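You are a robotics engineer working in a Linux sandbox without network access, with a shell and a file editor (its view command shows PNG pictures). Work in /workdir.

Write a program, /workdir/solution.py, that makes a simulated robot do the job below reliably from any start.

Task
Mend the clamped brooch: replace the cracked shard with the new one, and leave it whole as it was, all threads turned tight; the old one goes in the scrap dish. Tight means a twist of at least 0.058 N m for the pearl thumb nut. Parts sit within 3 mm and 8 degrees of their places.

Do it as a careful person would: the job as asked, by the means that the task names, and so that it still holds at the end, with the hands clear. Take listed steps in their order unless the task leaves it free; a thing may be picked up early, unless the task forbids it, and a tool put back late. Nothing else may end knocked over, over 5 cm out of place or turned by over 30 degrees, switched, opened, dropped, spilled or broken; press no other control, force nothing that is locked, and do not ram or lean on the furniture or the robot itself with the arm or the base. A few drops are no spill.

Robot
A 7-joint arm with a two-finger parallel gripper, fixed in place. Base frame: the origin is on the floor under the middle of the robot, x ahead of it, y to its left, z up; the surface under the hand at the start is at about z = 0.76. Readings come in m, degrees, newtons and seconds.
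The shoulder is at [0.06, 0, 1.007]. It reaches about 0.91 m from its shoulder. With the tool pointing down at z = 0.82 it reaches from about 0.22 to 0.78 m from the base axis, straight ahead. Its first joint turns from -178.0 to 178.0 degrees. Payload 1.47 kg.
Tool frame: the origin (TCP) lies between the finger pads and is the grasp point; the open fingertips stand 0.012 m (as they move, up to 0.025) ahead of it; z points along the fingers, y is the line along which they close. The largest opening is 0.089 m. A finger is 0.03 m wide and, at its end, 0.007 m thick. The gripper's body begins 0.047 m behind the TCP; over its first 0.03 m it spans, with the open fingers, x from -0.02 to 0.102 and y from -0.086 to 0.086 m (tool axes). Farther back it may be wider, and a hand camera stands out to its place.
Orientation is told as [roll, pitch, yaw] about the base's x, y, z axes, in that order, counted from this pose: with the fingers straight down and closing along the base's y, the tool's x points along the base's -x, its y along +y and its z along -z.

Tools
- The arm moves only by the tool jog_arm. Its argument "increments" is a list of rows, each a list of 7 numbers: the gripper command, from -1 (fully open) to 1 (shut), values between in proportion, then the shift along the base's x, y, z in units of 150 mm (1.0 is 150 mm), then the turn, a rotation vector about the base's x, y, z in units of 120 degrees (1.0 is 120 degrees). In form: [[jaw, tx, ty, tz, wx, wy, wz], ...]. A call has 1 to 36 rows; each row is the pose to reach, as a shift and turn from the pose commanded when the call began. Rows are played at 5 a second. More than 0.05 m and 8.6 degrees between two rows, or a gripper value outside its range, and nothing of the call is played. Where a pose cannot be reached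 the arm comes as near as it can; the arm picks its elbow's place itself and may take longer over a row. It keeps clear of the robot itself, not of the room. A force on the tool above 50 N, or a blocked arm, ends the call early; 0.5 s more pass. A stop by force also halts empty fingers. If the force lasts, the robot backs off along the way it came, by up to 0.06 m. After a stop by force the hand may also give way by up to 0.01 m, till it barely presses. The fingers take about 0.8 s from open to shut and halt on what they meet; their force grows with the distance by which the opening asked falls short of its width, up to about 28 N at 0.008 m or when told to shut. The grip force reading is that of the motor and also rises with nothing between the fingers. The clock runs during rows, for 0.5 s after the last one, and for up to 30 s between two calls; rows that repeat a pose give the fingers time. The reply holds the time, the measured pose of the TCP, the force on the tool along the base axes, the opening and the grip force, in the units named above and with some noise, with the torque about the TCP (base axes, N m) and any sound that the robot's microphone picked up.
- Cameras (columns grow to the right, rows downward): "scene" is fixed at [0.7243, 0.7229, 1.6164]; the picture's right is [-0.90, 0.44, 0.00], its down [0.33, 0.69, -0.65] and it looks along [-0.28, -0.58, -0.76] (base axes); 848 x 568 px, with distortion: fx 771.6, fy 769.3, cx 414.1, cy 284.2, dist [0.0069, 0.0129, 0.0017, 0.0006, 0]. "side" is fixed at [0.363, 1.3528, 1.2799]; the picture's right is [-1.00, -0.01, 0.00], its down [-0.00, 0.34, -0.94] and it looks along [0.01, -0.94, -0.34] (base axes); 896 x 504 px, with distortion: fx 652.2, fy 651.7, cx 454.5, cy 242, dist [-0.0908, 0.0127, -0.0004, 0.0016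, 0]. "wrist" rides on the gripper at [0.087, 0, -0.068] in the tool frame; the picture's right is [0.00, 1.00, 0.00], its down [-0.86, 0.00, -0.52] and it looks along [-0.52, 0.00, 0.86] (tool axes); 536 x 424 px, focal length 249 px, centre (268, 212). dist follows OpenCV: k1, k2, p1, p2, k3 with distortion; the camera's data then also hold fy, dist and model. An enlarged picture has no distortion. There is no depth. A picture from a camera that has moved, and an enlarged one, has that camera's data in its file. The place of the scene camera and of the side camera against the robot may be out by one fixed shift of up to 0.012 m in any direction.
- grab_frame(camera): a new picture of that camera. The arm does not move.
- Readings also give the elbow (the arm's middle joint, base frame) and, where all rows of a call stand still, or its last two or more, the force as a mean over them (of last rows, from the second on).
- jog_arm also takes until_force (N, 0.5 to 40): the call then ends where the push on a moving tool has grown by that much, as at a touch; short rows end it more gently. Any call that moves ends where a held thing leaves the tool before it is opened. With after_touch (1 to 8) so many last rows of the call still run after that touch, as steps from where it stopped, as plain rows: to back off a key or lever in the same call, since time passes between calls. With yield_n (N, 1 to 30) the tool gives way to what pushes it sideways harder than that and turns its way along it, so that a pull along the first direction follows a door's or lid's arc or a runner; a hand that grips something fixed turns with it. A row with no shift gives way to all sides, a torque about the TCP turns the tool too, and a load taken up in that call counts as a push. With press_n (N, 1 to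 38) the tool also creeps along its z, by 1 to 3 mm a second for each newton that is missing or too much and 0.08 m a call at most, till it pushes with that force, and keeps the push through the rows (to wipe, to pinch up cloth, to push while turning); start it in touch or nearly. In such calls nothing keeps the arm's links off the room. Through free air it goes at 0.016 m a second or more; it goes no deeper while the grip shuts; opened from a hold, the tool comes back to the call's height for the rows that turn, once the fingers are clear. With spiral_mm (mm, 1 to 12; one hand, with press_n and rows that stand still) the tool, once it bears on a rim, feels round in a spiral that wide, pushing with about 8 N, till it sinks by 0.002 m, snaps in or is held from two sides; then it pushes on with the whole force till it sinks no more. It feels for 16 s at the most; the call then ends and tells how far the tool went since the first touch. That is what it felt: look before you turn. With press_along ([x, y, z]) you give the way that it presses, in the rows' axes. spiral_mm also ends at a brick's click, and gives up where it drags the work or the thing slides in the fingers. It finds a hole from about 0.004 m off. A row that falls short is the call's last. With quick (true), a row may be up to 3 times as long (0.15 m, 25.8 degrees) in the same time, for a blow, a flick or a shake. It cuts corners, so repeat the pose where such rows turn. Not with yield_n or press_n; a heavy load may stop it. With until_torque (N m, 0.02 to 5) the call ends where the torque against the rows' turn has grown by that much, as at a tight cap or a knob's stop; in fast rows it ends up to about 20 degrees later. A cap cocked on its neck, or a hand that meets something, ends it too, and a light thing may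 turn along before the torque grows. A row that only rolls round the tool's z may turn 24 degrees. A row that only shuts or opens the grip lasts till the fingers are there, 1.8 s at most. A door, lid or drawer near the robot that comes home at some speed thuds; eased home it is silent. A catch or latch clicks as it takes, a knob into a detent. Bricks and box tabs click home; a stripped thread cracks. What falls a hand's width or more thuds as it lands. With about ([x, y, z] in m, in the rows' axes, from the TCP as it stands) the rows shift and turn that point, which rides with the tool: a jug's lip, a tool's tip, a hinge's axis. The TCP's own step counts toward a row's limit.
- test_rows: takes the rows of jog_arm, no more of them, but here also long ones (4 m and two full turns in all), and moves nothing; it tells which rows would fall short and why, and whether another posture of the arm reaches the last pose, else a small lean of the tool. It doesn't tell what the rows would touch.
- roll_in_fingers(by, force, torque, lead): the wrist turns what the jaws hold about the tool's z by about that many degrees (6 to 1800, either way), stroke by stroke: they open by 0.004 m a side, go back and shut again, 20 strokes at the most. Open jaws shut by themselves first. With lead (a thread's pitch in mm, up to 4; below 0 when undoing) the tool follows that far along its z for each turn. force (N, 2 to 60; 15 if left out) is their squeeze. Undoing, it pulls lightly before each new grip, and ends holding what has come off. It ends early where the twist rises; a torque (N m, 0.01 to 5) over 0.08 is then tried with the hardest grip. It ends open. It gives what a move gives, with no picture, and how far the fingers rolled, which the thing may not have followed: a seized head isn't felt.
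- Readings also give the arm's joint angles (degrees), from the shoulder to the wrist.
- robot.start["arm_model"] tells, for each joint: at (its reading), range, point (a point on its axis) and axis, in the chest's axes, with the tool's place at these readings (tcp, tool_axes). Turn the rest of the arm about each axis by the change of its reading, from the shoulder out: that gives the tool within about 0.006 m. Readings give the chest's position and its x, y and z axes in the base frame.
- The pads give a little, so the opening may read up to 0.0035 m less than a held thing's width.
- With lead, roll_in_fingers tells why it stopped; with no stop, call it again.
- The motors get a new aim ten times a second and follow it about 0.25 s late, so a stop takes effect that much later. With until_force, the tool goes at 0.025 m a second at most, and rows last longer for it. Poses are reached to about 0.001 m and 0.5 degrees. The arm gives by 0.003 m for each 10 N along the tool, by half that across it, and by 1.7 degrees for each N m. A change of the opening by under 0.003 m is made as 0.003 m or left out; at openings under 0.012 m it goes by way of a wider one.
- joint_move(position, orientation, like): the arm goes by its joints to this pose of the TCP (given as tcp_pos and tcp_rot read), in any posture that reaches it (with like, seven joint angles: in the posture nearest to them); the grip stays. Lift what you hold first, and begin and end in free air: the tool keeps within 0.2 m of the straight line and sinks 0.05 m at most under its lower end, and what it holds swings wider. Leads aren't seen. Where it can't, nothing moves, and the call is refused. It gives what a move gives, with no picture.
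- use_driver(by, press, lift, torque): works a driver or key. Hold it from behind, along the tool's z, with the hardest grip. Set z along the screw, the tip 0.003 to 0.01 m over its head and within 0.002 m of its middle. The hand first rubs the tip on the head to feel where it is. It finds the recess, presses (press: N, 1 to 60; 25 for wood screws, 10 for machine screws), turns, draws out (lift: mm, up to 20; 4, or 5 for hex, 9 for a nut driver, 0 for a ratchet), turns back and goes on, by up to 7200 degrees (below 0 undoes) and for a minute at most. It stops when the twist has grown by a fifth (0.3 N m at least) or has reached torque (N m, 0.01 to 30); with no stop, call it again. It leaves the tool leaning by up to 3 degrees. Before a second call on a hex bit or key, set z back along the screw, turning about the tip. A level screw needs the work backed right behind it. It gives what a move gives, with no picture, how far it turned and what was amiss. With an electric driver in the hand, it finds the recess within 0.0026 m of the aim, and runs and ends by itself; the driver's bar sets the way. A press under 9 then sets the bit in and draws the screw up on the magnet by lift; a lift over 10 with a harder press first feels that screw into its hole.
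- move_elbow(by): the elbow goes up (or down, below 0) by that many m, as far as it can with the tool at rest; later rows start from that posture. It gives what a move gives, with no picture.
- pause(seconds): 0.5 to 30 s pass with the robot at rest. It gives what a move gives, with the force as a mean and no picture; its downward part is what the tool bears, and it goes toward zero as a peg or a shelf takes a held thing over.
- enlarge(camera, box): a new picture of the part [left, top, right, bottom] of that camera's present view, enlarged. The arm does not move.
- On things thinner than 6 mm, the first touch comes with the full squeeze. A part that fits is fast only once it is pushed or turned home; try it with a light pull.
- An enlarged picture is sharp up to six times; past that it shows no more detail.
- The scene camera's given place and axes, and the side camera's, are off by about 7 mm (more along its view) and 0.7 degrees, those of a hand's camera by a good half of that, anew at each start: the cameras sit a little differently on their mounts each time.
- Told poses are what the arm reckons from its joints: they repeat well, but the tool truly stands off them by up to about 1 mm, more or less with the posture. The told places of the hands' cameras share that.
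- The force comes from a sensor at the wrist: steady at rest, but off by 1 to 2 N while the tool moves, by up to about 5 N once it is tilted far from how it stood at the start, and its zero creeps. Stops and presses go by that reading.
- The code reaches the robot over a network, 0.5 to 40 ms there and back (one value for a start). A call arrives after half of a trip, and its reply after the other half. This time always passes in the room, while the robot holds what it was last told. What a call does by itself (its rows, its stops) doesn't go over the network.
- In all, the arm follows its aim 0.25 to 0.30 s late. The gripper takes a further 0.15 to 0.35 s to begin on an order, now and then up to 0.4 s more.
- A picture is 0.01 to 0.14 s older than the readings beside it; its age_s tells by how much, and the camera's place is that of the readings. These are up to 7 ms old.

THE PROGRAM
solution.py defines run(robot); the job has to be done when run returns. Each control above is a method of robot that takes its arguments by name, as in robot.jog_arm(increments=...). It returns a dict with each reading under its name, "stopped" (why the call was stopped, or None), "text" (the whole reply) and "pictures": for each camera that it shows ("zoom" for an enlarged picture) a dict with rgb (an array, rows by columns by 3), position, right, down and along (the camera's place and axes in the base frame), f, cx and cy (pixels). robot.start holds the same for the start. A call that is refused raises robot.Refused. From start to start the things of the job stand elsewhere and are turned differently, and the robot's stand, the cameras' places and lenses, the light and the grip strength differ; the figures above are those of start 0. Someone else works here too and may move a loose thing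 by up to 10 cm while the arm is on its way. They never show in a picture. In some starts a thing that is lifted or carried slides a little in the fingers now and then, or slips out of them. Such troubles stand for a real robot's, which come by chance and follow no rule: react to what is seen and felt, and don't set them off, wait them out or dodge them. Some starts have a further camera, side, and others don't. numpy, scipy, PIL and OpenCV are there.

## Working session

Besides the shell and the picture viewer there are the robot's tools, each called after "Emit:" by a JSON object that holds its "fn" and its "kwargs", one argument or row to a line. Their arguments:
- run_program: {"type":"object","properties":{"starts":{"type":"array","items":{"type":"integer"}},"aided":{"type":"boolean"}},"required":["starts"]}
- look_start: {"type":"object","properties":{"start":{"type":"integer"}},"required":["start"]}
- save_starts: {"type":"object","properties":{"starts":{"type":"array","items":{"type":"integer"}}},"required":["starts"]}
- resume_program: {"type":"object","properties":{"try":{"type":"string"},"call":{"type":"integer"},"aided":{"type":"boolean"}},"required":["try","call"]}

Start 0 reads:
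time: 0.0
tcp_pos: [0.3892, 0.0434, 1.1151]
tcp_rot: [0.0, 0.1, 0.0]
force: [0.0, 0.0, 0.0]
wrist_torque: [0.0, 0.0, 0.0]
width: 0.0888
finger_force: 0.0
joint angles: [78.0, -45.8, -42.6, 116.3, -29.4, 99.5, -140.0]
elbow: [0.0569, -0.187, 1.239]
chest position: [-0.0, -0.0, 1.0069]
chest axes: [[1.0, -0.0002, 0.0], [0.0002, 1.0, 0.0], [0.0, 0.0, 1.0]]
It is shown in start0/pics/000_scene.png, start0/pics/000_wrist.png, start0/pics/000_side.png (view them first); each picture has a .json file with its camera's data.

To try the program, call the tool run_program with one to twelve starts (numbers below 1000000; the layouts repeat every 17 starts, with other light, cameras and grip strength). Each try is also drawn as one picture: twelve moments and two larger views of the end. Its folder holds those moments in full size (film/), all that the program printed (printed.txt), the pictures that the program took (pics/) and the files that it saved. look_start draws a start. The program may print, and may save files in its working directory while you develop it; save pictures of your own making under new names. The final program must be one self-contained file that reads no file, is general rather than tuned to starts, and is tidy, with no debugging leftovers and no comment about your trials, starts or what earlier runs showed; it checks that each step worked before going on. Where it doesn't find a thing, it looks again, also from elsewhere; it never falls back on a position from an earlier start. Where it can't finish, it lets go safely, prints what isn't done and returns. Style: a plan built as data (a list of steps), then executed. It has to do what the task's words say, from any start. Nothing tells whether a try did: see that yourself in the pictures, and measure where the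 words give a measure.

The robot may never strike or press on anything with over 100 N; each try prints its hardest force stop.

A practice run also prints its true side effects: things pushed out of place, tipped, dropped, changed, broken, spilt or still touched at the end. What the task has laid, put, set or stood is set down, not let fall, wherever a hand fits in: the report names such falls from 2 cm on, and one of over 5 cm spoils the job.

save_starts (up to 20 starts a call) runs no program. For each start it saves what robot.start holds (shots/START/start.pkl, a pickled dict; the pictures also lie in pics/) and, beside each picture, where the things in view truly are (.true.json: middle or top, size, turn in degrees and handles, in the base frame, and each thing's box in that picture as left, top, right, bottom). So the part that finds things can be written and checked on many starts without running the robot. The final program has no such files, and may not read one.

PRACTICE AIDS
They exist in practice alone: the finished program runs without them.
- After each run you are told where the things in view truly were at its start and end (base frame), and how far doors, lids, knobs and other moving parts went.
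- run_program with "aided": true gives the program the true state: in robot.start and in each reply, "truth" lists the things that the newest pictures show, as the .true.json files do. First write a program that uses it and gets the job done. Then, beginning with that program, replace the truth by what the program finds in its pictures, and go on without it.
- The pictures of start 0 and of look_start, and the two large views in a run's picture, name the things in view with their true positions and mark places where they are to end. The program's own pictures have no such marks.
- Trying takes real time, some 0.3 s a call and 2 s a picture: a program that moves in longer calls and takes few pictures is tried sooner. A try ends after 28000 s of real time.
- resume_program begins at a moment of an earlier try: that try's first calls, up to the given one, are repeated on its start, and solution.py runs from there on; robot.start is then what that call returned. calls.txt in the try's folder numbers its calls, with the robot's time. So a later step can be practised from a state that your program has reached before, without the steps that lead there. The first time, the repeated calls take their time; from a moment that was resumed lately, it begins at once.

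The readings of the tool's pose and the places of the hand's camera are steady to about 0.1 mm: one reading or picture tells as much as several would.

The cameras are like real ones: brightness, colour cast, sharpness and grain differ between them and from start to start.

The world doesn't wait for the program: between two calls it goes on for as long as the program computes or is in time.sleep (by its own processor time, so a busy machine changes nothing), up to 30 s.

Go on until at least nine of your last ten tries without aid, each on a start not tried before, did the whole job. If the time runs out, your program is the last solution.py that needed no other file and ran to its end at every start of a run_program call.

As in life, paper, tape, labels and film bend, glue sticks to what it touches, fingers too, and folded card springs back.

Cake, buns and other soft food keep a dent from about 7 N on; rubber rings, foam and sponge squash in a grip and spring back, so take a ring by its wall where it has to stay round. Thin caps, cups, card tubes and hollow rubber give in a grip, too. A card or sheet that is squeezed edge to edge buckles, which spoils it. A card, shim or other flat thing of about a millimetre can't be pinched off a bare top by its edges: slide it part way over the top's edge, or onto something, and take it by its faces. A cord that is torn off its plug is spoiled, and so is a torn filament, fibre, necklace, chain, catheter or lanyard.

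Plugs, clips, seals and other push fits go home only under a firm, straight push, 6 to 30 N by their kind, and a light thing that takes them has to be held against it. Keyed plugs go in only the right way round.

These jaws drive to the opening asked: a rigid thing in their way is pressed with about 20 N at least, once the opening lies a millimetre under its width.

```bash
cd /workdir; ls -laR . | head -50; for f in start0/pics/*.json; do echo $f; cat $f; echo; done; nproc; free -g; python3 -V
```

```text
.:
total 16
drwxr-xr-x  4 agent agent 4096 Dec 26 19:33 .
drwxr-xr-x 22 root  root  4096 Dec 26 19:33 ..
drwxr-xr-x  2 agent agent 4096 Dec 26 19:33 pics
drwxr-xr-x  3 agent agent 4096 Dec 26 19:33 start0

./pics:
total 8
drwxr-xr-x 2 agent agent 4096 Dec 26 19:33 .
drwxr-xr-x 4 agent agent 4096 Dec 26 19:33 ..

./start0:
total 12
drwxr-xr-x 3 agent agent 4096 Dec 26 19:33 .
drwxr-xr-x 4 agent agent 4096 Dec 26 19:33 ..
drwxr-xr-x 2 agent agent 4096 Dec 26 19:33 pics

./start0/pics:
total 1708
drwxr-xr-x 2 agent agent   4096 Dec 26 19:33 .
drwxr-xr-x 3 agent agent   4096 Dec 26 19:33 ..
-rw-r--r-- 1 agent agent    275 Jan  1  1970 000_scene.json
-rw-r--r-- 1 agent agent 799447 Jan  1  1970 000_scene.png
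-rw-r--r-- 1 agent agent    276 Jan  1  1970 000_side.json
-rw-r--r-- 1 agent agent 623271 Jan  1  1970 000_side.png
-rw-r--r-- 1 agent agent    188 Jan  1  1970 000_wrist.json
-rw-r--r-- 1 agent agent 297144 Jan  1  1970 000_wrist.png
start0/pics/000_scene.json
{"position": [0.7243, 0.7229, 1.6164], "right": [-0.8992, 0.4375, 0.0], "down": [0.3333, 0.6851, -0.6477], "along": [-0.2834, -0.5825, -0.7619], "f": 771.6, "cx": 414.1, "cy": 284.2, "fy": 769.3, "dist": [0.0069, 0.0129, 0.0017, 0.0006, 0], "model": "radial", "age_s": 0.047}
start0/pics/000_side.json
{"position": [0.363, 1.3528, 1.2799], "right": [-0.9999, -0.0112, 0.0], "down": [-0.0038, 0.3356, -0.942], "along": [0.0106, -0.9419, -0.3357], "f": 652.2, "cx": 454.5, "cy": 242.0, "fy": 651.7, "dist": [-0.0908, 0.0127, -0.0004, 0.0016, 0], "model": "radial", "age_s": 0.043}
start0/pics/000_wrist.json
{"position": [0.3023, 0.044, 1.1832], "right": [0.0013, 1.0, -0.0], "down": [0.856, -0.001, 0.517], "along": [0.517, -0.0006, -0.856], "f": 249.0, "cx": 268.0, "cy": 212.0, "age_s": 0.055}
2
               total        used        free      shared  buff/cache   available
Mem:               3           0           3           0           0           3
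Swap:              0           0           0
Python 3.13.15
```

View /workdir/start0/pics/000_scene.png

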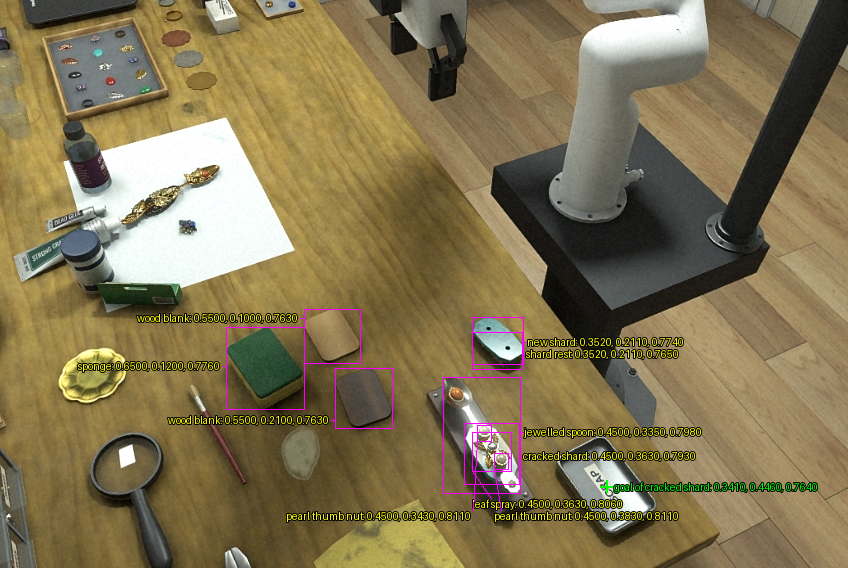

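View /workdir/start0/pics/000_wrist.png

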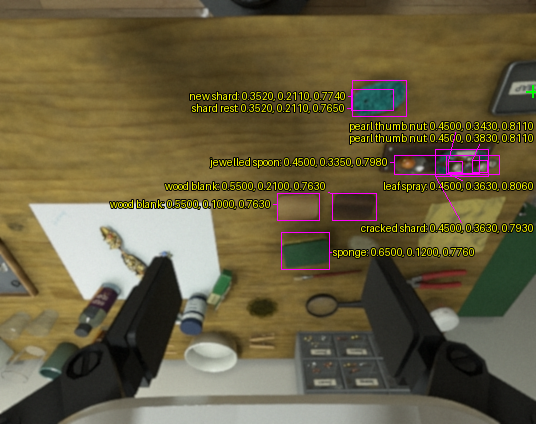

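View /workdir/start0/pics/000_side.png

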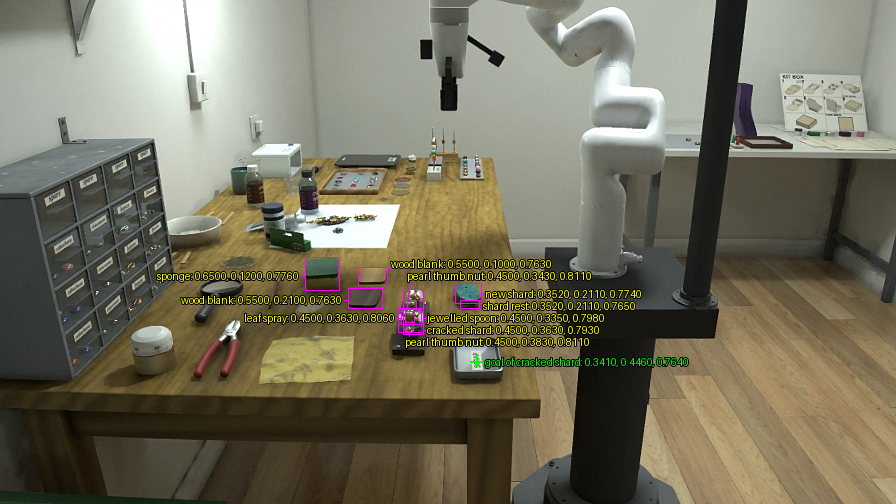

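Emit:
{"fn": "save_starts", "kwargs": {
  "starts": [0,1,2,3,4,5,6,7,8,9,10,11,12,13,14,15,16]
}}

```text
shots/0: start.pkl, pics/000_scene.true.json, pics/000_wrist.true.json, pics/000_side.true.json
shots/1: start.pkl, pics/000_scene.true.json, pics/000_wrist.true.json, pics/000_side.true.json
shots/2: start.pkl, pics/000_scene.true.json, pics/000_wrist.true.json, pics/000_side.true.json
shots/3: start.pkl, pics/000_scene.true.json, pics/000_wrist.true.json, pics/000_side.true.json
shots/4: start.pkl, pics/000_scene.true.json, pics/000_wrist.true.json, pics/000_side.true.json
shots/5: start.pkl, pics/000_scene.true.json, pics/000_wrist.true.json, pics/000_side.true.json
shots/6: start.pkl, pics/000_scene.true.json, pics/000_wrist.true.json, pics/000_side.true.json
shots/7: start.pkl, pics/000_scene.true.json, pics/000_wrist.true.json, pics/000_side.true.json
shots/8: start.pkl, pics/000_scene.true.json, pics/000_wrist.true.json, pics/000_side.true.json
shots/9: start.pkl, pics/000_scene.true.json, pics/000_wrist.true.json, pics/000_side.true.json
shots/10: start.pkl, pics/000_scene.true.json, pics/000_wrist.true.json, pics/000_side.true.json
shots/11: start.pkl, pics/000_scene.true.json, pics/000_wrist.true.json, pics/000_side.true.json
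shots/12: start.pkl, pics/000_scene.true.json, pics/000_wrist.true.json, pics/000_side.true.json
shots/13: start.pkl, pics/000_scene.true.json, pics/000_wrist.true.json, pics/000_side.true.json
shots/14: start.pkl, pics/000_scene.true.json, pics/000_wrist.true.json, pics/000_side.true.json
shots/15: start.pkl, pics/000_scene.true.json, pics/000_wrist.true.json, pics/000_side.true.json
shots/16: start.pkl, pics/000_scene.true.json, pics/000_wrist.true.json, pics/000_side.true.json
```

```bash
cd /workdir; ls -la shots/0 shots/0/pics; cat shots/0/pics/000_scene.true.json; echo; python3 -c "
import pickle
s=pickle.load(open('shots/0/start.pkl','rb'))
for k,v in s.items():
    if k!='pictures': print(k, ':', v)
for k,v in s['pictures'].items(): print(k, {a:(b if a!='rgb' else b.shape) for a,b in v.items()})
"; pip list 2>/dev/null
```

```text
shots/0:
total 3416
drwxr-xr-x  3 agent agent    4096 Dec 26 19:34 .
drwxr-xr-x 19 agent agent    4096 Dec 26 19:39 ..
drwxr-xr-x  2 agent agent    4096 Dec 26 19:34 pics
-rw-r--r--  1 agent agent 3484793 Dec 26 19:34 start.pkl

shots/0/pics:
total 1744
drwxr-xr-x 2 agent agent   4096 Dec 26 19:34 .
drwxr-xr-x 3 agent agent   4096 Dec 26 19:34 ..
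-rw-r--r-- 1 agent agent    275 Jan  1  1970 000_scene.json
-rw-r--r-- 1 agent agent 825232 Jan  1  1970 000_scene.png
-rw-r--r-- 1 agent agent   1863 Jan  1  1970 000_scene.true.json
-rw-r--r-- 1 agent agent    276 Jan  1  1970 000_side.json
-rw-r--r-- 1 agent agent 628739 Jan  1  1970 000_side.png
-rw-r--r-- 1 agent agent   1863 Jan  1  1970 000_side.true.json
-rw-r--r-- 1 agent agent    188 Jan  1  1970 000_wrist.json
-rw-r--r-- 1 agent agent 291952 Jan  1  1970 000_wrist.png
-rw-r--r-- 1 agent agent   1861 Jan  1  1970 000_wrist.true.json
{"time_s": 0.0, "things": [{"name": "new shard", "centre": [0.352, 0.211, 0.774], "size": [0.078, 0.044, 0.007], "yaw": -79.0, "tilt": 0, "foot_top_z": [0.771, 0.778], "box": [472, 317, 523, 364]}, {"name": "jewelled spoon", "centre": [0.45, 0.335, 0.798], "size": [0.171, 0.032, 0.012], "yaw": -90.0, "tilt": 0, "foot_top_z": [0.792, 0.804], "box": [443, 377, 520, 493]}, {"name": "leaf spray", "centre": [0.45, 0.363, 0.806], "size": [0.057, 0.031, 0.013], "yaw": -90.0, "tilt": 0, "foot_top_z": [0.8, 0.812], "box": [472, 432, 511, 471]}, {"name": "pearl thumb nut", "centre": [0.45, 0.383, 0.811], "size": [0.015, 0.015, 0.016], "yaw": -90.0, "tilt": 0, "foot_top_z": [0.803, 0.819], "box": [494, 453, 508, 469]}, {"name": "pearl thumb nut", "centre": [0.45, 0.343, 0.811], "size": [0.015, 0.015, 0.016], "yaw": -90.0, "tilt": 0, "foot_top_z": [0.803, 0.819], "box": [477, 425, 491, 441]}, {"name": "cracked shard", "centre": [0.45, 0.363, 0.793], "size": [0.078, 0.044, 0.007], "yaw": -90.0, "tilt": 0, "foot_top_z": [0.79, 0.797], "box": [464, 423, 519, 484]}, {"name": "scrap dish", "top": [0.341, 0.446, 0.764], "size": [0.1, 0.066], "yaw": -87.0}, {"name": "wood blank", "centre": [0.55, 0.1, 0.763], "size": [0.08, 0.056, 0.006], "yaw": -87.0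, "tilt": 0, "foot_top_z": [0.76, 0.766], "box": [304, 309, 360, 363]}, {"name": "shard rest", "centre": [0.352, 0.211, 0.765], "size": [0.072, 0.03, 0.011], "yaw": -83.0, "tilt": 0, "foot_top_z": [0.76, 0.771], "box": [472, 332, 522, 369]}, {"name": "wood blank", "centre": [0.55, 0.21, 0.763], "size": [0.08, 0.056, 0.006], "yaw": -94.0, "tilt": 0, "foot_top_z": [0.76, 0.766], "box": [335, 368, 392, 428]}, {"name": "sponge", "centre": [0.65, 0.12, 0.776], "corners": [[0.687, 0.081, 0.763], [0.672, 0.169, 0.763], [0.613, 0.159, 0.763], [0.628, 0.071, 0.777]], "top_z": 0.792, "box": [226, 327, 304, 409]}]}
stopped : None
text : time: 0.0
tcp_pos: [0.3892, 0.0434, 1.1151]
tcp_rot: [0.0, 0.1, 0.0]
force: [0.0, 0.0, 0.0]
wrist_torque: [0.0, 0.0, 0.0]
width: 0.0888
finger_force: 0.0
joint angles: [78.0, -45.8, -42.6, 116.3, -29.4, 99.5, -140.0]
elbow: [0.0569, -0.187, 1.239]
chest position: [-0.0, -0.0, 1.0069]
chest axes: [[1.0, -0.0002, 0.0], [0.0002, 1.0, 0.0], [0.0, 0.0, 1.0]]
time : 0.0
tcp_pos : [0.3892, 0.0434, 1.1151]
tcp_rot : [0.0, 0.1, 0.0]
force : [0.0, 0.0, 0.0]
wrist_torque : [0.0, 0.0, 0.0]
width : 0.0888
finger_force : 0.0
joint angles : [78.0, -45.8, -42.6, 116.3, -29.4, 99.5, -140.0]
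elbow : [0.0569, -0.187, 1.239]
chest position : [-0.0, -0.0, 1.0069]
chest axes : [[1.0, -0.0002, 0.0], [0.0002, 1.0, 0.0], [0.0, 0.0, 1.0]]
arm_model : {'at': [78.02, -45.81, -42.61, 116.28, -29.42, 99.52, -139.96], 'range': [[-175.0, 175.0], [-116.0, 118.0], [-175.0, 175.0], [-3.0, 181.0], [-175.0, 175.0], [-95.0, 178.0], [-175.0, 175.0]], 'point': [[0.06, 0.0, 0.0], [0.06, 0.0, 0.0], [0.0164, -0.2055, 0.2042], [0.0567, -0.1865, 0.232], [0.3314, -0.0056, 0.3549], [0.3314, -0.0056, 0.3549], [0.3895, 0.0433, 0.2578]], 'axis': [[0.0, 0.0, 1.0], [-0.9782, 0.2076, 0.0], [-0.1489, -0.7014, 0.6971], [-0.622, 0.6145, 0.4854], [0.7552, 0.6344, 0.1646], [-0.6433, 0.7656, 0.001], [-0.0013, 0.0002, -1.0]], 'slides': [False, False, False, False, False, False, False], 'tcp': [0.3893, 0.0434, 0.108], 'tool_axes': [[-1.0, 0.0, 0.0013], [0.0, 1.0, 0.0002], [-0.0013, 0.0002, -1.0]]}
scene {'position': array([0.7243, 0.7229, 1.6164]), 'right': array([-0.8992,  0.4375,  0.    ]), 'down': array([ 0.3333,  0.6851, -0.6477]), 'along': array([-0.2834, -0.5825, -0.7619]), 'f': 771.6, 'cx': 414.1, 'cy': 284.2, 'fy': 769.3, 'dist': array([0.0069, 0.0129, 0.0017, 0.0006, 0.    ]), 'model': 'radial', 'age_s': 0.047, 'rgb': (568, 848, 3)}
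wrist {'position': array([0.3023, 0.044 , 1.1832]), 'right': array([ 0.0013,  1.    , -0.    ]), 'down': array([ 0.856, -0.001,  0.517]), 'along': array([ 5.17e-01, -6.00e-04, -8.56e-01]), 'f': 249.0, 'cx': 268.0, 'cy': 212.0, 'age_s': 0.055, 'rgb': (424, 536, 3)}
side {'position': array([0.363 , 1.3528, 1.2799]), 'right': array([-0.9999, -0.0112,  0.    ]), 'down': array([-0.0038,  0.3356, -0.942 ]), 'along': array([ 0.0106, -0.9419, -0.3357]), 'f': 652.2, 'cx': 454.5, 'cy': 242.0, 'fy': 651.7, 'dist': array([-0.0908,  0.0127, -0.0004,  0.0016,  0.    ]), 'model': 'radial', 'age_s': 0.043, 'rgb': (504, 896, 3)}
```

```bash
cd /workdir; python3 -c "
import json,pickle
for i in range(17):
    s=pickle.load(open(f'shots/{i}/start.pkl','rb'))
    print('---',i,s['tcp_pos'],s['tcp_rot'],s['joint angles'],s['chest position'],list(s['pictures']), s['pictures']['scene']['position'], s['pictures']['wrist']['f'], s['pictures']['wrist']['rgb'].shape)
    t=json.load(open(f'shots/{i}/pics/000_scene.true.json'))
    for x in t['things']:
        print('   ',x['name'],x.get('centre',x.get('top')),x.get('size'),x.get('yaw'))
"; python3 -c "
import cv2,scipy,numpy;print(cv2.__version__,scipy.__version__,numpy.__version__)"; python3 -c "import torch" ; python3 -c "import matplotlib"; python3 -c "import sklearn"; which gcc g++
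```

```text
--- 0 [0.3892, 0.0434, 1.1151] [0.0, 0.1, 0.0] [78.0, -45.8, -42.6, 116.3, -29.4, 99.5, -140.0] [-0.0, -0.0, 1.0069] ['scene', 'wrist', 'side'] [0.7243 0.7229 1.6164] 249.0 (424, 536, 3)
    new shard [0.352, 0.211, 0.774] [0.078, 0.044, 0.007] -79.0
    jewelled spoon [0.45, 0.335, 0.798] [0.171, 0.032, 0.012] -90.0
    leaf spray [0.45, 0.363, 0.806] [0.057, 0.031, 0.013] -90.0
    pearl thumb nut [0.45, 0.383, 0.811] [0.015, 0.015, 0.016] -90.0
    pearl thumb nut [0.45, 0.343, 0.811] [0.015, 0.015, 0.016] -90.0
    cracked shard [0.45, 0.363, 0.793] [0.078, 0.044, 0.007] -90.0
    scrap dish [0.341, 0.446, 0.764] [0.1, 0.066] -87.0
    wood blank [0.55, 0.1, 0.763] [0.08, 0.056, 0.006] -87.0
    shard rest [0.352, 0.211, 0.765] [0.072, 0.03, 0.011] -83.0
    wood blank [0.55, 0.21, 0.763] [0.08, 0.056, 0.006] -94.0
    sponge [0.65, 0.12, 0.776] None None
--- 1 [0.3658, 0.0982, 1.1248] [-0.1, 0.0, 0.0] [73.1, -39.4, -34.9, 116.9, -21.5, 96.6, -137.8] [0.0, 0.0, 1.0071] ['scene', 'wrist', 'side'] [-0.1071  0.8032  1.9672] 249.0 (424, 536, 3)
    new shard [0.4, 0.498, 0.774] [0.078, 0.044, 0.007] -71.0
    jewelled spoon [0.5, 0.485, 0.798] [0.171, 0.032, 0.012] -90.0
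    leaf spray [0.5, 0.513, 0.806] [0.057, 0.031, 0.013] -90.0
    pearl thumb nut [0.5, 0.533, 0.811] [0.015, 0.015, 0.016] -90.0
    pearl thumb nut [0.5, 0.493, 0.811] [0.015, 0.015, 0.016] -90.0
    cracked shard [0.5, 0.513, 0.793] [0.078, 0.044, 0.007] -90.0
    scrap dish [0.375, 0.616, 0.764] [0.1, 0.066] -97.0
--- 2 [0.3547, 0.3839, 1.0311] [0.1, 0.0, -0.1] [50.9, 0.9, 1.6, 105.4, 0.0, 73.6, -127.5] [-0.0003, 0.0, 1.007] ['scene', 'wrist', 'side'] [0.5404 0.9469 1.6017] 249.0 (424, 536, 3)
    new shard [0.298, 0.444, 0.774] [0.078, 0.044, 0.007] -93.0
    jewelled spoon [0.45, 0.485, 0.798] [0.171, 0.032, 0.012] -90.0
    leaf spray [0.45, 0.513, 0.806] [0.057, 0.031, 0.013] -90.0
    pearl thumb nut [0.45, 0.533, 0.811] [0.015, 0.015, 0.016] -90.0
    pearl thumb nut [0.45, 0.493, 0.811] [0.015, 0.015, 0.016] -90.0
    cracked shard [0.45, 0.513, 0.793] [0.078, 0.044, 0.007] -90.0
    scrap dish [0.378, 0.608, 0.764] [0.1, 0.066] -40.0
    shard rest [0.298, 0.444, 0.765] [0.072, 0.03, 0.011] -97.0
    wood blank [0.55, 0.36, 0.763] [0.08, 0.056, 0.006] -94.0
    scrap dish [0.378, 0.608, 0.768] [0.108, 0.074, 0.016] -40.0
    wood blank [0.55, 0.25, 0.763] [0.08, 0.056, 0.006] -87.0
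    sponge [0.65, 0.27, 0.776] None None
    polishing cloth [0.61, 0.59, 0.761] None None
--- 3 [0.0894, 0.4548, 1.1181] [0.1, -0.2, 0.0] [85.6, -3.7, 0.7, 96.3, -0.1, 87.3, -93.6] [0.0001, -0.0001, 1.0067] ['scene', 'wrist', 'side'] [0.5155 1.0012 1.4527] 249.0 (424, 536, 3)
    new shard [0.283, 0.329, 0.774] [0.078, 0.044, 0.007] -94.0
    jewelled spoon [0.4, 0.435, 0.798] [0.171, 0.032, 0.012] -90.0
    leaf spray [0.4, 0.463, 0.806] [0.057, 0.031, 0.013] -90.0
    pearl thumb nut [0.4, 0.483, 0.811] [0.015, 0.015, 0.016] -90.0
    pearl thumb nut [0.4, 0.443, 0.811] [0.015, 0.015, 0.016] -90.0
    cracked shard [0.4, 0.463, 0.793] [0.078, 0.044, 0.007] -90.0
    scrap dish [0.286, 0.557, 0.764] [0.1, 0.066] -104.0
    scrap dish [0.286, 0.557, 0.768] [0.108, 0.074, 0.016] -104.0
    shard rest [0.283, 0.329, 0.765] [0.072, 0.03, 0.011] -98.0
--- 4 [0.4316, 0.2837, 1.0916] [0.1, 0.1, -0.1] [37.0, -2.0, 0.3, 98.7, 0.1, 83.3, -142.6] [-0.0001, -0.0002, 1.0068] ['scene', 'wrist', 'side'] [0.6128 0.8311 1.6417] 249.0 (424, 536, 3)
    new shard [0.261, 0.428, 0.774] [0.078, 0.044, 0.007] -107.0
    jewelled spoon [0.4, 0.435, 0.798] [0.171, 0.032, 0.012] -90.0
    leaf spray [0.4, 0.463, 0.806] [0.057, 0.031, 0.013] -90.0
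    pearl thumb nut [0.4, 0.483, 0.811] [0.015, 0.015, 0.016] -90.0
    pearl thumb nut [0.4, 0.443, 0.811] [0.015, 0.015, 0.016] -90.0
    cracked shard [0.4, 0.463, 0.793] [0.078, 0.044, 0.007] -90.0
    scrap dish [0.34, 0.562, 0.764] [0.1, 0.066] 67.0
    wood blank [0.5, 0.31, 0.763] [0.08, 0.056, 0.006] -94.0
    wood blank [0.5, 0.2, 0.763] [0.08, 0.056, 0.006] -87.0
    sponge [0.6, 0.22, 0.776] None None
    shard rest [0.261, 0.428, 0.765] [0.072, 0.03, 0.011] -111.0
    glue brush [0.685, 0.28, 0.765] [0.16, 0.011, 0.011] -82.0
    polishing cloth [0.56, 0.54, 0.761] None None
    scrap dish [0.34, 0.562, 0.768] [0.108, 0.074, 0.016] 67.0
--- 5 [0.376, 0.108, 1.1113] [0.0, 0.0, 0.1] [68.4, -35.2, -33.7, 118.1, -18.6, 92.2, -141.0] [0.0001, 0.0, 1.0071] ['scene', 'wrist', 'side'] [0.9834 0.7337 1.5977] 249.0 (424, 536, 3)
    new shard [0.432, 0.389, 0.774] [0.078, 0.044, 0.007] -83.0
    jewelled spoon [0.55, 0.385, 0.798] [0.171, 0.032, 0.012] -90.0
    leaf spray [0.55, 0.413, 0.806] [0.057, 0.031, 0.013] -90.0
    pearl thumb nut [0.55, 0.433, 0.811] [0.015, 0.015, 0.016] -90.0
    pearl thumb nut [0.55, 0.393, 0.811] [0.015, 0.015, 0.016] -90.0
    cracked shard [0.55, 0.413, 0.793] [0.078, 0.044, 0.007] -90.0
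    scrap dish [0.461, 0.537, 0.764] [0.1, 0.066] -8.0
    wood blank [0.65, 0.15, 0.763] [0.08, 0.056, 0.006] -87.0
--- 6 [0.1426, 0.3926, 1.0385] [-0.1, 0.0, -0.1] [77.3, -15.0, 0.7, 120.7, 0.2, 74.3, -102.0] [0.0, -0.0001, 1.007] ['scene', 'wrist', 'side'] [ 0.8149 -0.5184  1.9959] 249.0 (424, 536, 3)
    new shard [0.336, 0.413, 0.774] [0.078, 0.044, 0.007] -87.0
    jewelled spoon [0.45, 0.435, 0.798] [0.171, 0.032, 0.012] -90.0
    leaf spray [0.45, 0.463, 0.806] [0.057, 0.031, 0.013] -90.0
    pearl thumb nut [0.45, 0.483, 0.811] [0.015, 0.015, 0.016] -90.0
    pearl thumb nut [0.45, 0.443, 0.811] [0.015, 0.015, 0.016] -90.0
    cracked shard [0.45, 0.463, 0.793] [0.078, 0.044, 0.007] -90.0
    scrap dish [0.323, 0.573, 0.764] [0.1, 0.066] -85.0
    shard rest [0.336, 0.413, 0.765] [0.072, 0.03, 0.011] -91.0
    scrap dish [0.323, 0.573, 0.768] [0.108, 0.074, 0.016] -85.0
--- 7 [-0.0539, 0.513, 1.0497] [0.0, 0.0, 0.0] [102.1, 9.1, 0.5, 92.3, -0.1, 78.6, -77.4] [-0.0, -0.0001, 1.0068] ['scene', 'wrist', 'side'] [0.4915 0.9624 1.6698] 249.0 (424, 536, 3)
    new shard [0.361, 0.491, 0.774] [0.078, 0.044, 0.007] -92.0
    jewelled spoon [0.45, 0.485, 0.798] [0.171, 0.032, 0.012] -90.0
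    leaf spray [0.45, 0.513, 0.806] [0.057, 0.031, 0.013] -90.0
    pearl thumb nut [0.45, 0.533, 0.811] [0.015, 0.015, 0.016] -90.0
    pearl thumb nut [0.45, 0.493, 0.811] [0.015, 0.015, 0.016] -90.0
    cracked shard [0.45, 0.513, 0.793] [0.078, 0.044, 0.007] -90.0
    scrap dish [0.334, 0.621, 0.764] [0.1, 0.066] -91.0
--- 8 [0.2975, 0.3465, 1.0495] [0.0, 0.0, 0.0] [55.0, -11.6, 0.5, 115.7, 0.1, 75.8, -124.5] [0.0001, 0.0002, 1.0071] ['scene', 'wrist', 'side'] [-0.1461  0.5756  1.5486] 249.0 (424, 536, 3)
    new shard [0.363, 0.296, 0.774] [0.078, 0.044, 0.007] -71.0
    jewelled spoon [0.45, 0.385, 0.798] [0.171, 0.032, 0.012] -90.0
    leaf spray [0.45, 0.413, 0.806] [0.057, 0.031, 0.013] -90.0
    pearl thumb nut [0.45, 0.433, 0.811] [0.015, 0.015, 0.016] -90.0
    pearl thumb nut [0.45, 0.393, 0.811] [0.015, 0.015, 0.016] -90.0
    cracked shard [0.45, 0.413, 0.793] [0.078, 0.044, 0.007] -90.0
    scrap dish [0.338, 0.494, 0.764] [0.1, 0.066] -87.0
    shard rest [0.363, 0.296, 0.765] [0.072, 0.03, 0.011] -75.0
    scrap dish [0.338, 0.494, 0.768] [0.108, 0.074, 0.016] -87.0
    wood blank [0.55, 0.26, 0.763] [0.08, 0.056, 0.006] -94.0
    wood blank [0.55, 0.15, 0.763] [0.08, 0.056, 0.006] -87.0
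    polishing cloth [0.61, 0.49, 0.761] None None
--- 9 [0.0417, 0.5085, 1.1085] [0.0, 0.0, -0.1] [90.2, 6.9, 2.1, 85.4, -0.2, 87.7, -87.7] [-0.0, -0.0001, 1.007] ['scene', 'wrist', 'side'] [0.3401 1.074  1.5172] 249.0 (424, 536, 3)
    new shard [0.37, 0.419, 0.774] [0.078, 0.044, 0.007] -70.0
    jewelled spoon [0.5, 0.485, 0.798] [0.171, 0.032, 0.012] -90.0
    leaf spray [0.5, 0.513, 0.806] [0.057, 0.031, 0.013] -90.0
    pearl thumb nut [0.5, 0.533, 0.811] [0.015, 0.015, 0.016] -90.0
    pearl thumb nut [0.5, 0.493, 0.811] [0.015, 0.015, 0.016] -90.0
    cracked shard [0.5, 0.513, 0.793] [0.078, 0.044, 0.007] -90.0
    scrap dish [0.368, 0.617, 0.764] [0.1, 0.066] -91.0
--- 10 [0.0465, 0.4141, 1.1019] [0.0, 0.0, 0.0] [91.0, -12.1, 0.8, 107.6, 0.1, 84.5, -88.2] [0.0002, 0.0001, 1.0067] ['scene', 'wrist', 'side'] [0.5648 0.936  1.481 ] 249.0 (424, 536, 3)
    new shard [0.293, 0.34, 0.774] [0.078, 0.044, 0.007] -97.0
    jewelled spoon [0.4, 0.385, 0.798] [0.171, 0.032, 0.012] -90.0
    leaf spray [0.4, 0.413, 0.806] [0.057, 0.031, 0.013] -90.0
    pearl thumb nut [0.4, 0.433, 0.811] [0.015, 0.015, 0.016] -90.0
    pearl thumb nut [0.4, 0.393, 0.811] [0.015, 0.015, 0.016] -90.0
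    cracked shard [0.4, 0.413, 0.793] [0.078, 0.044, 0.007] -90.0
    scrap dish [0.314, 0.51, 0.764] [0.1, 0.066] -89.0
    shard rest [0.293, 0.34, 0.765] [0.072, 0.03, 0.011] -101.0
    scrap dish [0.314, 0.51, 0.768] [0.108, 0.074, 0.016] -89.0
--- 11 [0.3574, -0.1602, 1.0921] [0.0, 0.0, 0.0] [-35.6, -27.2, 5.5, 122.0, 2.5, 85.0, 149.0] [-0.0001, 0.0001, 1.0071] ['scene', 'wrist', 'side'] [0.949  0.1853 1.647 ] 249.0 (424, 536, 3)
    new shard [0.54, -0.02, 0.774] [0.078, 0.044, 0.007] -131.0
    jewelled spoon [0.626, -0.081, 0.798] [0.171, 0.032, 0.012] -135.0
    leaf spray [0.646, -0.062, 0.806] [0.057, 0.031, 0.013] -135.0
    pearl thumb nut [0.66, -0.047, 0.811] [0.015, 0.015, 0.016] -135.0
    pearl thumb nut [0.631, -0.076, 0.811] [0.015, 0.015, 0.016] -135.0
    cracked shard [0.646, -0.062, 0.793] [0.078, 0.044, 0.007] -135.0
    scrap dish [0.646, 0.071, 0.764] [0.1, 0.066] -137.0
    shard rest [0.54, -0.02, 0.765] [0.072, 0.03, 0.011] -135.0
    wood blank [0.53, -0.318, 0.763] [0.08, 0.056, 0.006] -132.0
    wood blank [0.608, -0.24, 0.763] [0.08, 0.056, 0.006] -139.0
--- 12 [0.358, 0.2399, 1.1196] [0.0, 0.0, 0.0] [46.6, -17.7, -6.2, 109.8, -1.9, 87.9, -139.3] [0.0001, 0.0, 1.0071] ['scene', 'wrist', 'side'] [0.7366 0.8907 1.546 ] 249.0 (424, 536, 3)
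    new shard [0.328, 0.431, 0.774] [0.078, 0.044, 0.007] -101.0
    jewelled spoon [0.45, 0.435, 0.798] [0.171, 0.032, 0.012] -90.0
    leaf spray [0.45, 0.463, 0.806] [0.057, 0.031, 0.013] -90.0
    pearl thumb nut [0.45, 0.483, 0.811] [0.015, 0.015, 0.016] -90.0
    pearl thumb nut [0.45, 0.443, 0.811] [0.015, 0.015, 0.016] -90.0
    cracked shard [0.45, 0.463, 0.793] [0.078, 0.044, 0.007] -90.0
    scrap dish [0.319, 0.558, 0.764] [0.1, 0.066] -76.0
    shard rest [0.328, 0.431, 0.765] [0.072, 0.03, 0.011] -105.0
    wood blank [0.55, 0.2, 0.763] [0.08, 0.056, 0.006] -87.0
    wood blank [0.55, 0.31, 0.763] [0.08, 0.056, 0.006] -94.0
--- 13 [0.3189, 0.3863, 1.0716] [0.1, 0.0, -0.1] [55.9, -2.8, 0.2, 103.0, 0.1, 79.8, -123.8] [-0.0001, 0.0, 1.007] ['scene', 'wrist', 'side'] [ 0.9643 -0.185   1.7017] 249.0 (424, 536, 3)
    new shard [0.372, 0.333, 0.774] [0.078, 0.044, 0.007] -78.0
    jewelled spoon [0.45, 0.385, 0.798] [0.171, 0.032, 0.012] -90.0
    leaf spray [0.45, 0.413, 0.806] [0.057, 0.031, 0.013] -90.0
    pearl thumb nut [0.45, 0.433, 0.811] [0.015, 0.015, 0.016] -90.0
    pearl thumb nut [0.45, 0.393, 0.811] [0.015, 0.015, 0.016] -90.0
    cracked shard [0.45, 0.413, 0.793] [0.078, 0.044, 0.007] -90.0
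    scrap dish [0.338, 0.515, 0.764] [0.1, 0.066] -72.0
    shard rest [0.372, 0.333, 0.765] [0.072, 0.03, 0.011] -82.0
    scrap dish [0.338, 0.515, 0.768] [0.108, 0.074, 0.016] -72.0
    wood blank [0.55, 0.26, 0.763] [0.08, 0.056, 0.006] -94.0
    polishing cloth [0.61, 0.49, 0.761] None None
--- 14 [0.3679, 0.3876, 1.0777] [0.1, 0.0, 0.1] [50.7, 3.1, 0.9, 95.1, 0.0, 81.7, -128.5] [0.0001, 0.0, 1.007] ['scene', 'wrist', 'side'] [0.1576 0.9619 1.5026] 249.0 (424, 536, 3)
    new shard [0.287, 0.445, 0.774] [0.078, 0.044, 0.007] -70.0
    jewelled spoon [0.4, 0.485, 0.798] [0.171, 0.032, 0.012] -90.0
    leaf spray [0.4, 0.513, 0.806] [0.057, 0.031, 0.013] -90.0
    pearl thumb nut [0.4, 0.533, 0.811] [0.015, 0.015, 0.016] -90.0
    pearl thumb nut [0.4, 0.493, 0.811] [0.015, 0.015, 0.016] -90.0
    cracked shard [0.4, 0.513, 0.793] [0.078, 0.044, 0.007] -90.0
    scrap dish [0.304, 0.605, 0.764] [0.1, 0.066] -81.0
    shard rest [0.287, 0.445, 0.765] [0.072, 0.03, 0.011] -74.0
    wood blank [0.5, 0.36, 0.763] [0.08, 0.056, 0.006] -94.0
    wood blank [0.5, 0.25, 0.763] [0.08, 0.056, 0.006] -87.0
    scrap dish [0.304, 0.605, 0.768] [0.108, 0.074, 0.016] -81.0
    sponge [0.6, 0.27, 0.776] None None
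    polishing cloth [0.56, 0.59, 0.761] None None
--- 15 [0.3817, 0.2623, 1.0609] [0.1, 0.0, 0.0] [42.8, -12.6, -3.2, 114.8, -0.7, 77.7, -140.2] [0.0, -0.0, 1.007] ['scene', 'wrist', 'side'] [0.5207 0.9674 1.4472] 249.0 (424, 536, 3)
    new shard [0.414, 0.315, 0.774] [0.078, 0.044, 0.007] -105.0
    jewelled spoon [0.5, 0.385, 0.798] [0.171, 0.032, 0.012] -90.0
    leaf spray [0.5, 0.413, 0.806] [0.057, 0.031, 0.013] -90.0
    pearl thumb nut [0.5, 0.433, 0.811] [0.015, 0.015, 0.016] -90.0
    pearl thumb nut [0.5, 0.393, 0.811] [0.015, 0.015, 0.016] -90.0
    cracked shard [0.5, 0.413, 0.793] [0.078, 0.044, 0.007] -90.0
    scrap dish [0.402, 0.509, 0.764] [0.1, 0.066] -82.0
    shard rest [0.414, 0.315, 0.765] [0.072, 0.03, 0.011] -109.0
    wood blank [0.6, 0.26, 0.763] [0.08, 0.056, 0.006] -94.0
    wood blank [0.6, 0.15, 0.763] [0.08, 0.056, 0.006] -87.0
    scrap dish [0.402, 0.509, 0.768] [0.108, 0.074, 0.016] -82.0
    sponge [0.7, 0.17, 0.776] None None
--- 16 [0.1201, 0.416, 1.0267] [-0.1, 0.1, 0.0] [81.2, -11.2, 0.5, 119.0, 0.2, 72.3, -98.3] [-0.0001, -0.0001, 1.007] ['scene', 'wrist', 'side'] [0.3919 1.0029 1.5246] 249.0 (424, 536, 3)
    new shard [0.296, 0.478, 0.774] [0.078, 0.044, 0.007] -83.0
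    jewelled spoon [0.4, 0.485, 0.798] [0.171, 0.032, 0.012] -90.0
    leaf spray [0.4, 0.513, 0.806] [0.057, 0.031, 0.013] -90.0
    pearl thumb nut [0.4, 0.533, 0.811] [0.015, 0.015, 0.016] -90.0
    pearl thumb nut [0.4, 0.493, 0.811] [0.015, 0.015, 0.016] -90.0
    cracked shard [0.4, 0.513, 0.793] [0.078, 0.044, 0.007] -90.0
    scrap dish [0.309, 0.619, 0.764] [0.1, 0.066] -90.0
    shard rest [0.296, 0.478, 0.765] [0.072, 0.03, 0.011] -87.0
    scrap dish [0.309, 0.619, 0.768] [0.108, 0.074, 0.016] -90.0
4.12.0 1.16.1 2.3.5Traceback (most recent call last):
  File "<string>", line 1, in <module>
    import torch
ModuleNotFoundError: No module named 'torch'
Traceback (most recent call last):
  File "<string>", line 1, in <module>
    import matplotlib
ModuleNotFoundError: No module named 'matplotlib'
Traceback (most recent call last):
  File "<string>", line 1, in <module>
    import sklearn
ModuleNotFoundError: No module named 'sklearn'
which: no gcc in (/usr/local/sbin:/usr/local/bin:/usr/sbin:/usr/bin:/sbin:/bin)
which: no g++ in (/usr/local/sbin:/usr/local/bin:/usr/sbin:/usr/bin:/sbin:/bin)
```

```bash
cd /workdir; mkdir -p v; cat > mont.py <<'E'
import cv2,numpy as np,pickle
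def montage(ims,cols,size=None,labels=None):
    out=[]
    for i,im in enumerate(ims):
        if size: im=cv2.resize(im,size,interpolation=cv2.INTER_AREA if im.shape[1]>size[0] else cv2.INTER_CUBIC)
        im=im.copy()
        if labels: cv2.putText(im,str(labels[i]),(4,18),0,0.6,(0,255,255),2)
        out.append(im)
    while len(out)%cols: out.append(np.zeros_like(out[0]))
    return np.vstack([np.hstack(out[i:i+cols]) for i in range(0,len(out),cols)])
E
python3 -c "
from mont import *
S=[pickle.load(open(f'shots/{i}/start.pkl','rb')) for i in range(17)]
cv2.imwrite('v/a.png',montage([s['pictures']['scene']['rgb'][...,::-1] for s in S[1:10]],3,(636,426),range(1,10)))
cv2.imwrite('v/b.png',montage([s['pictures']['scene']['rgb'][...,::-1] for s in S[10:]],3,(636,426),range(10,17)))
cv2.imwrite('v/c.png',montage([s['pictures']['wrist']['rgb'][...,::-1] for s in S[1:]],4,(482,382),range(1,17)))
"
```

```text
(no output)
```

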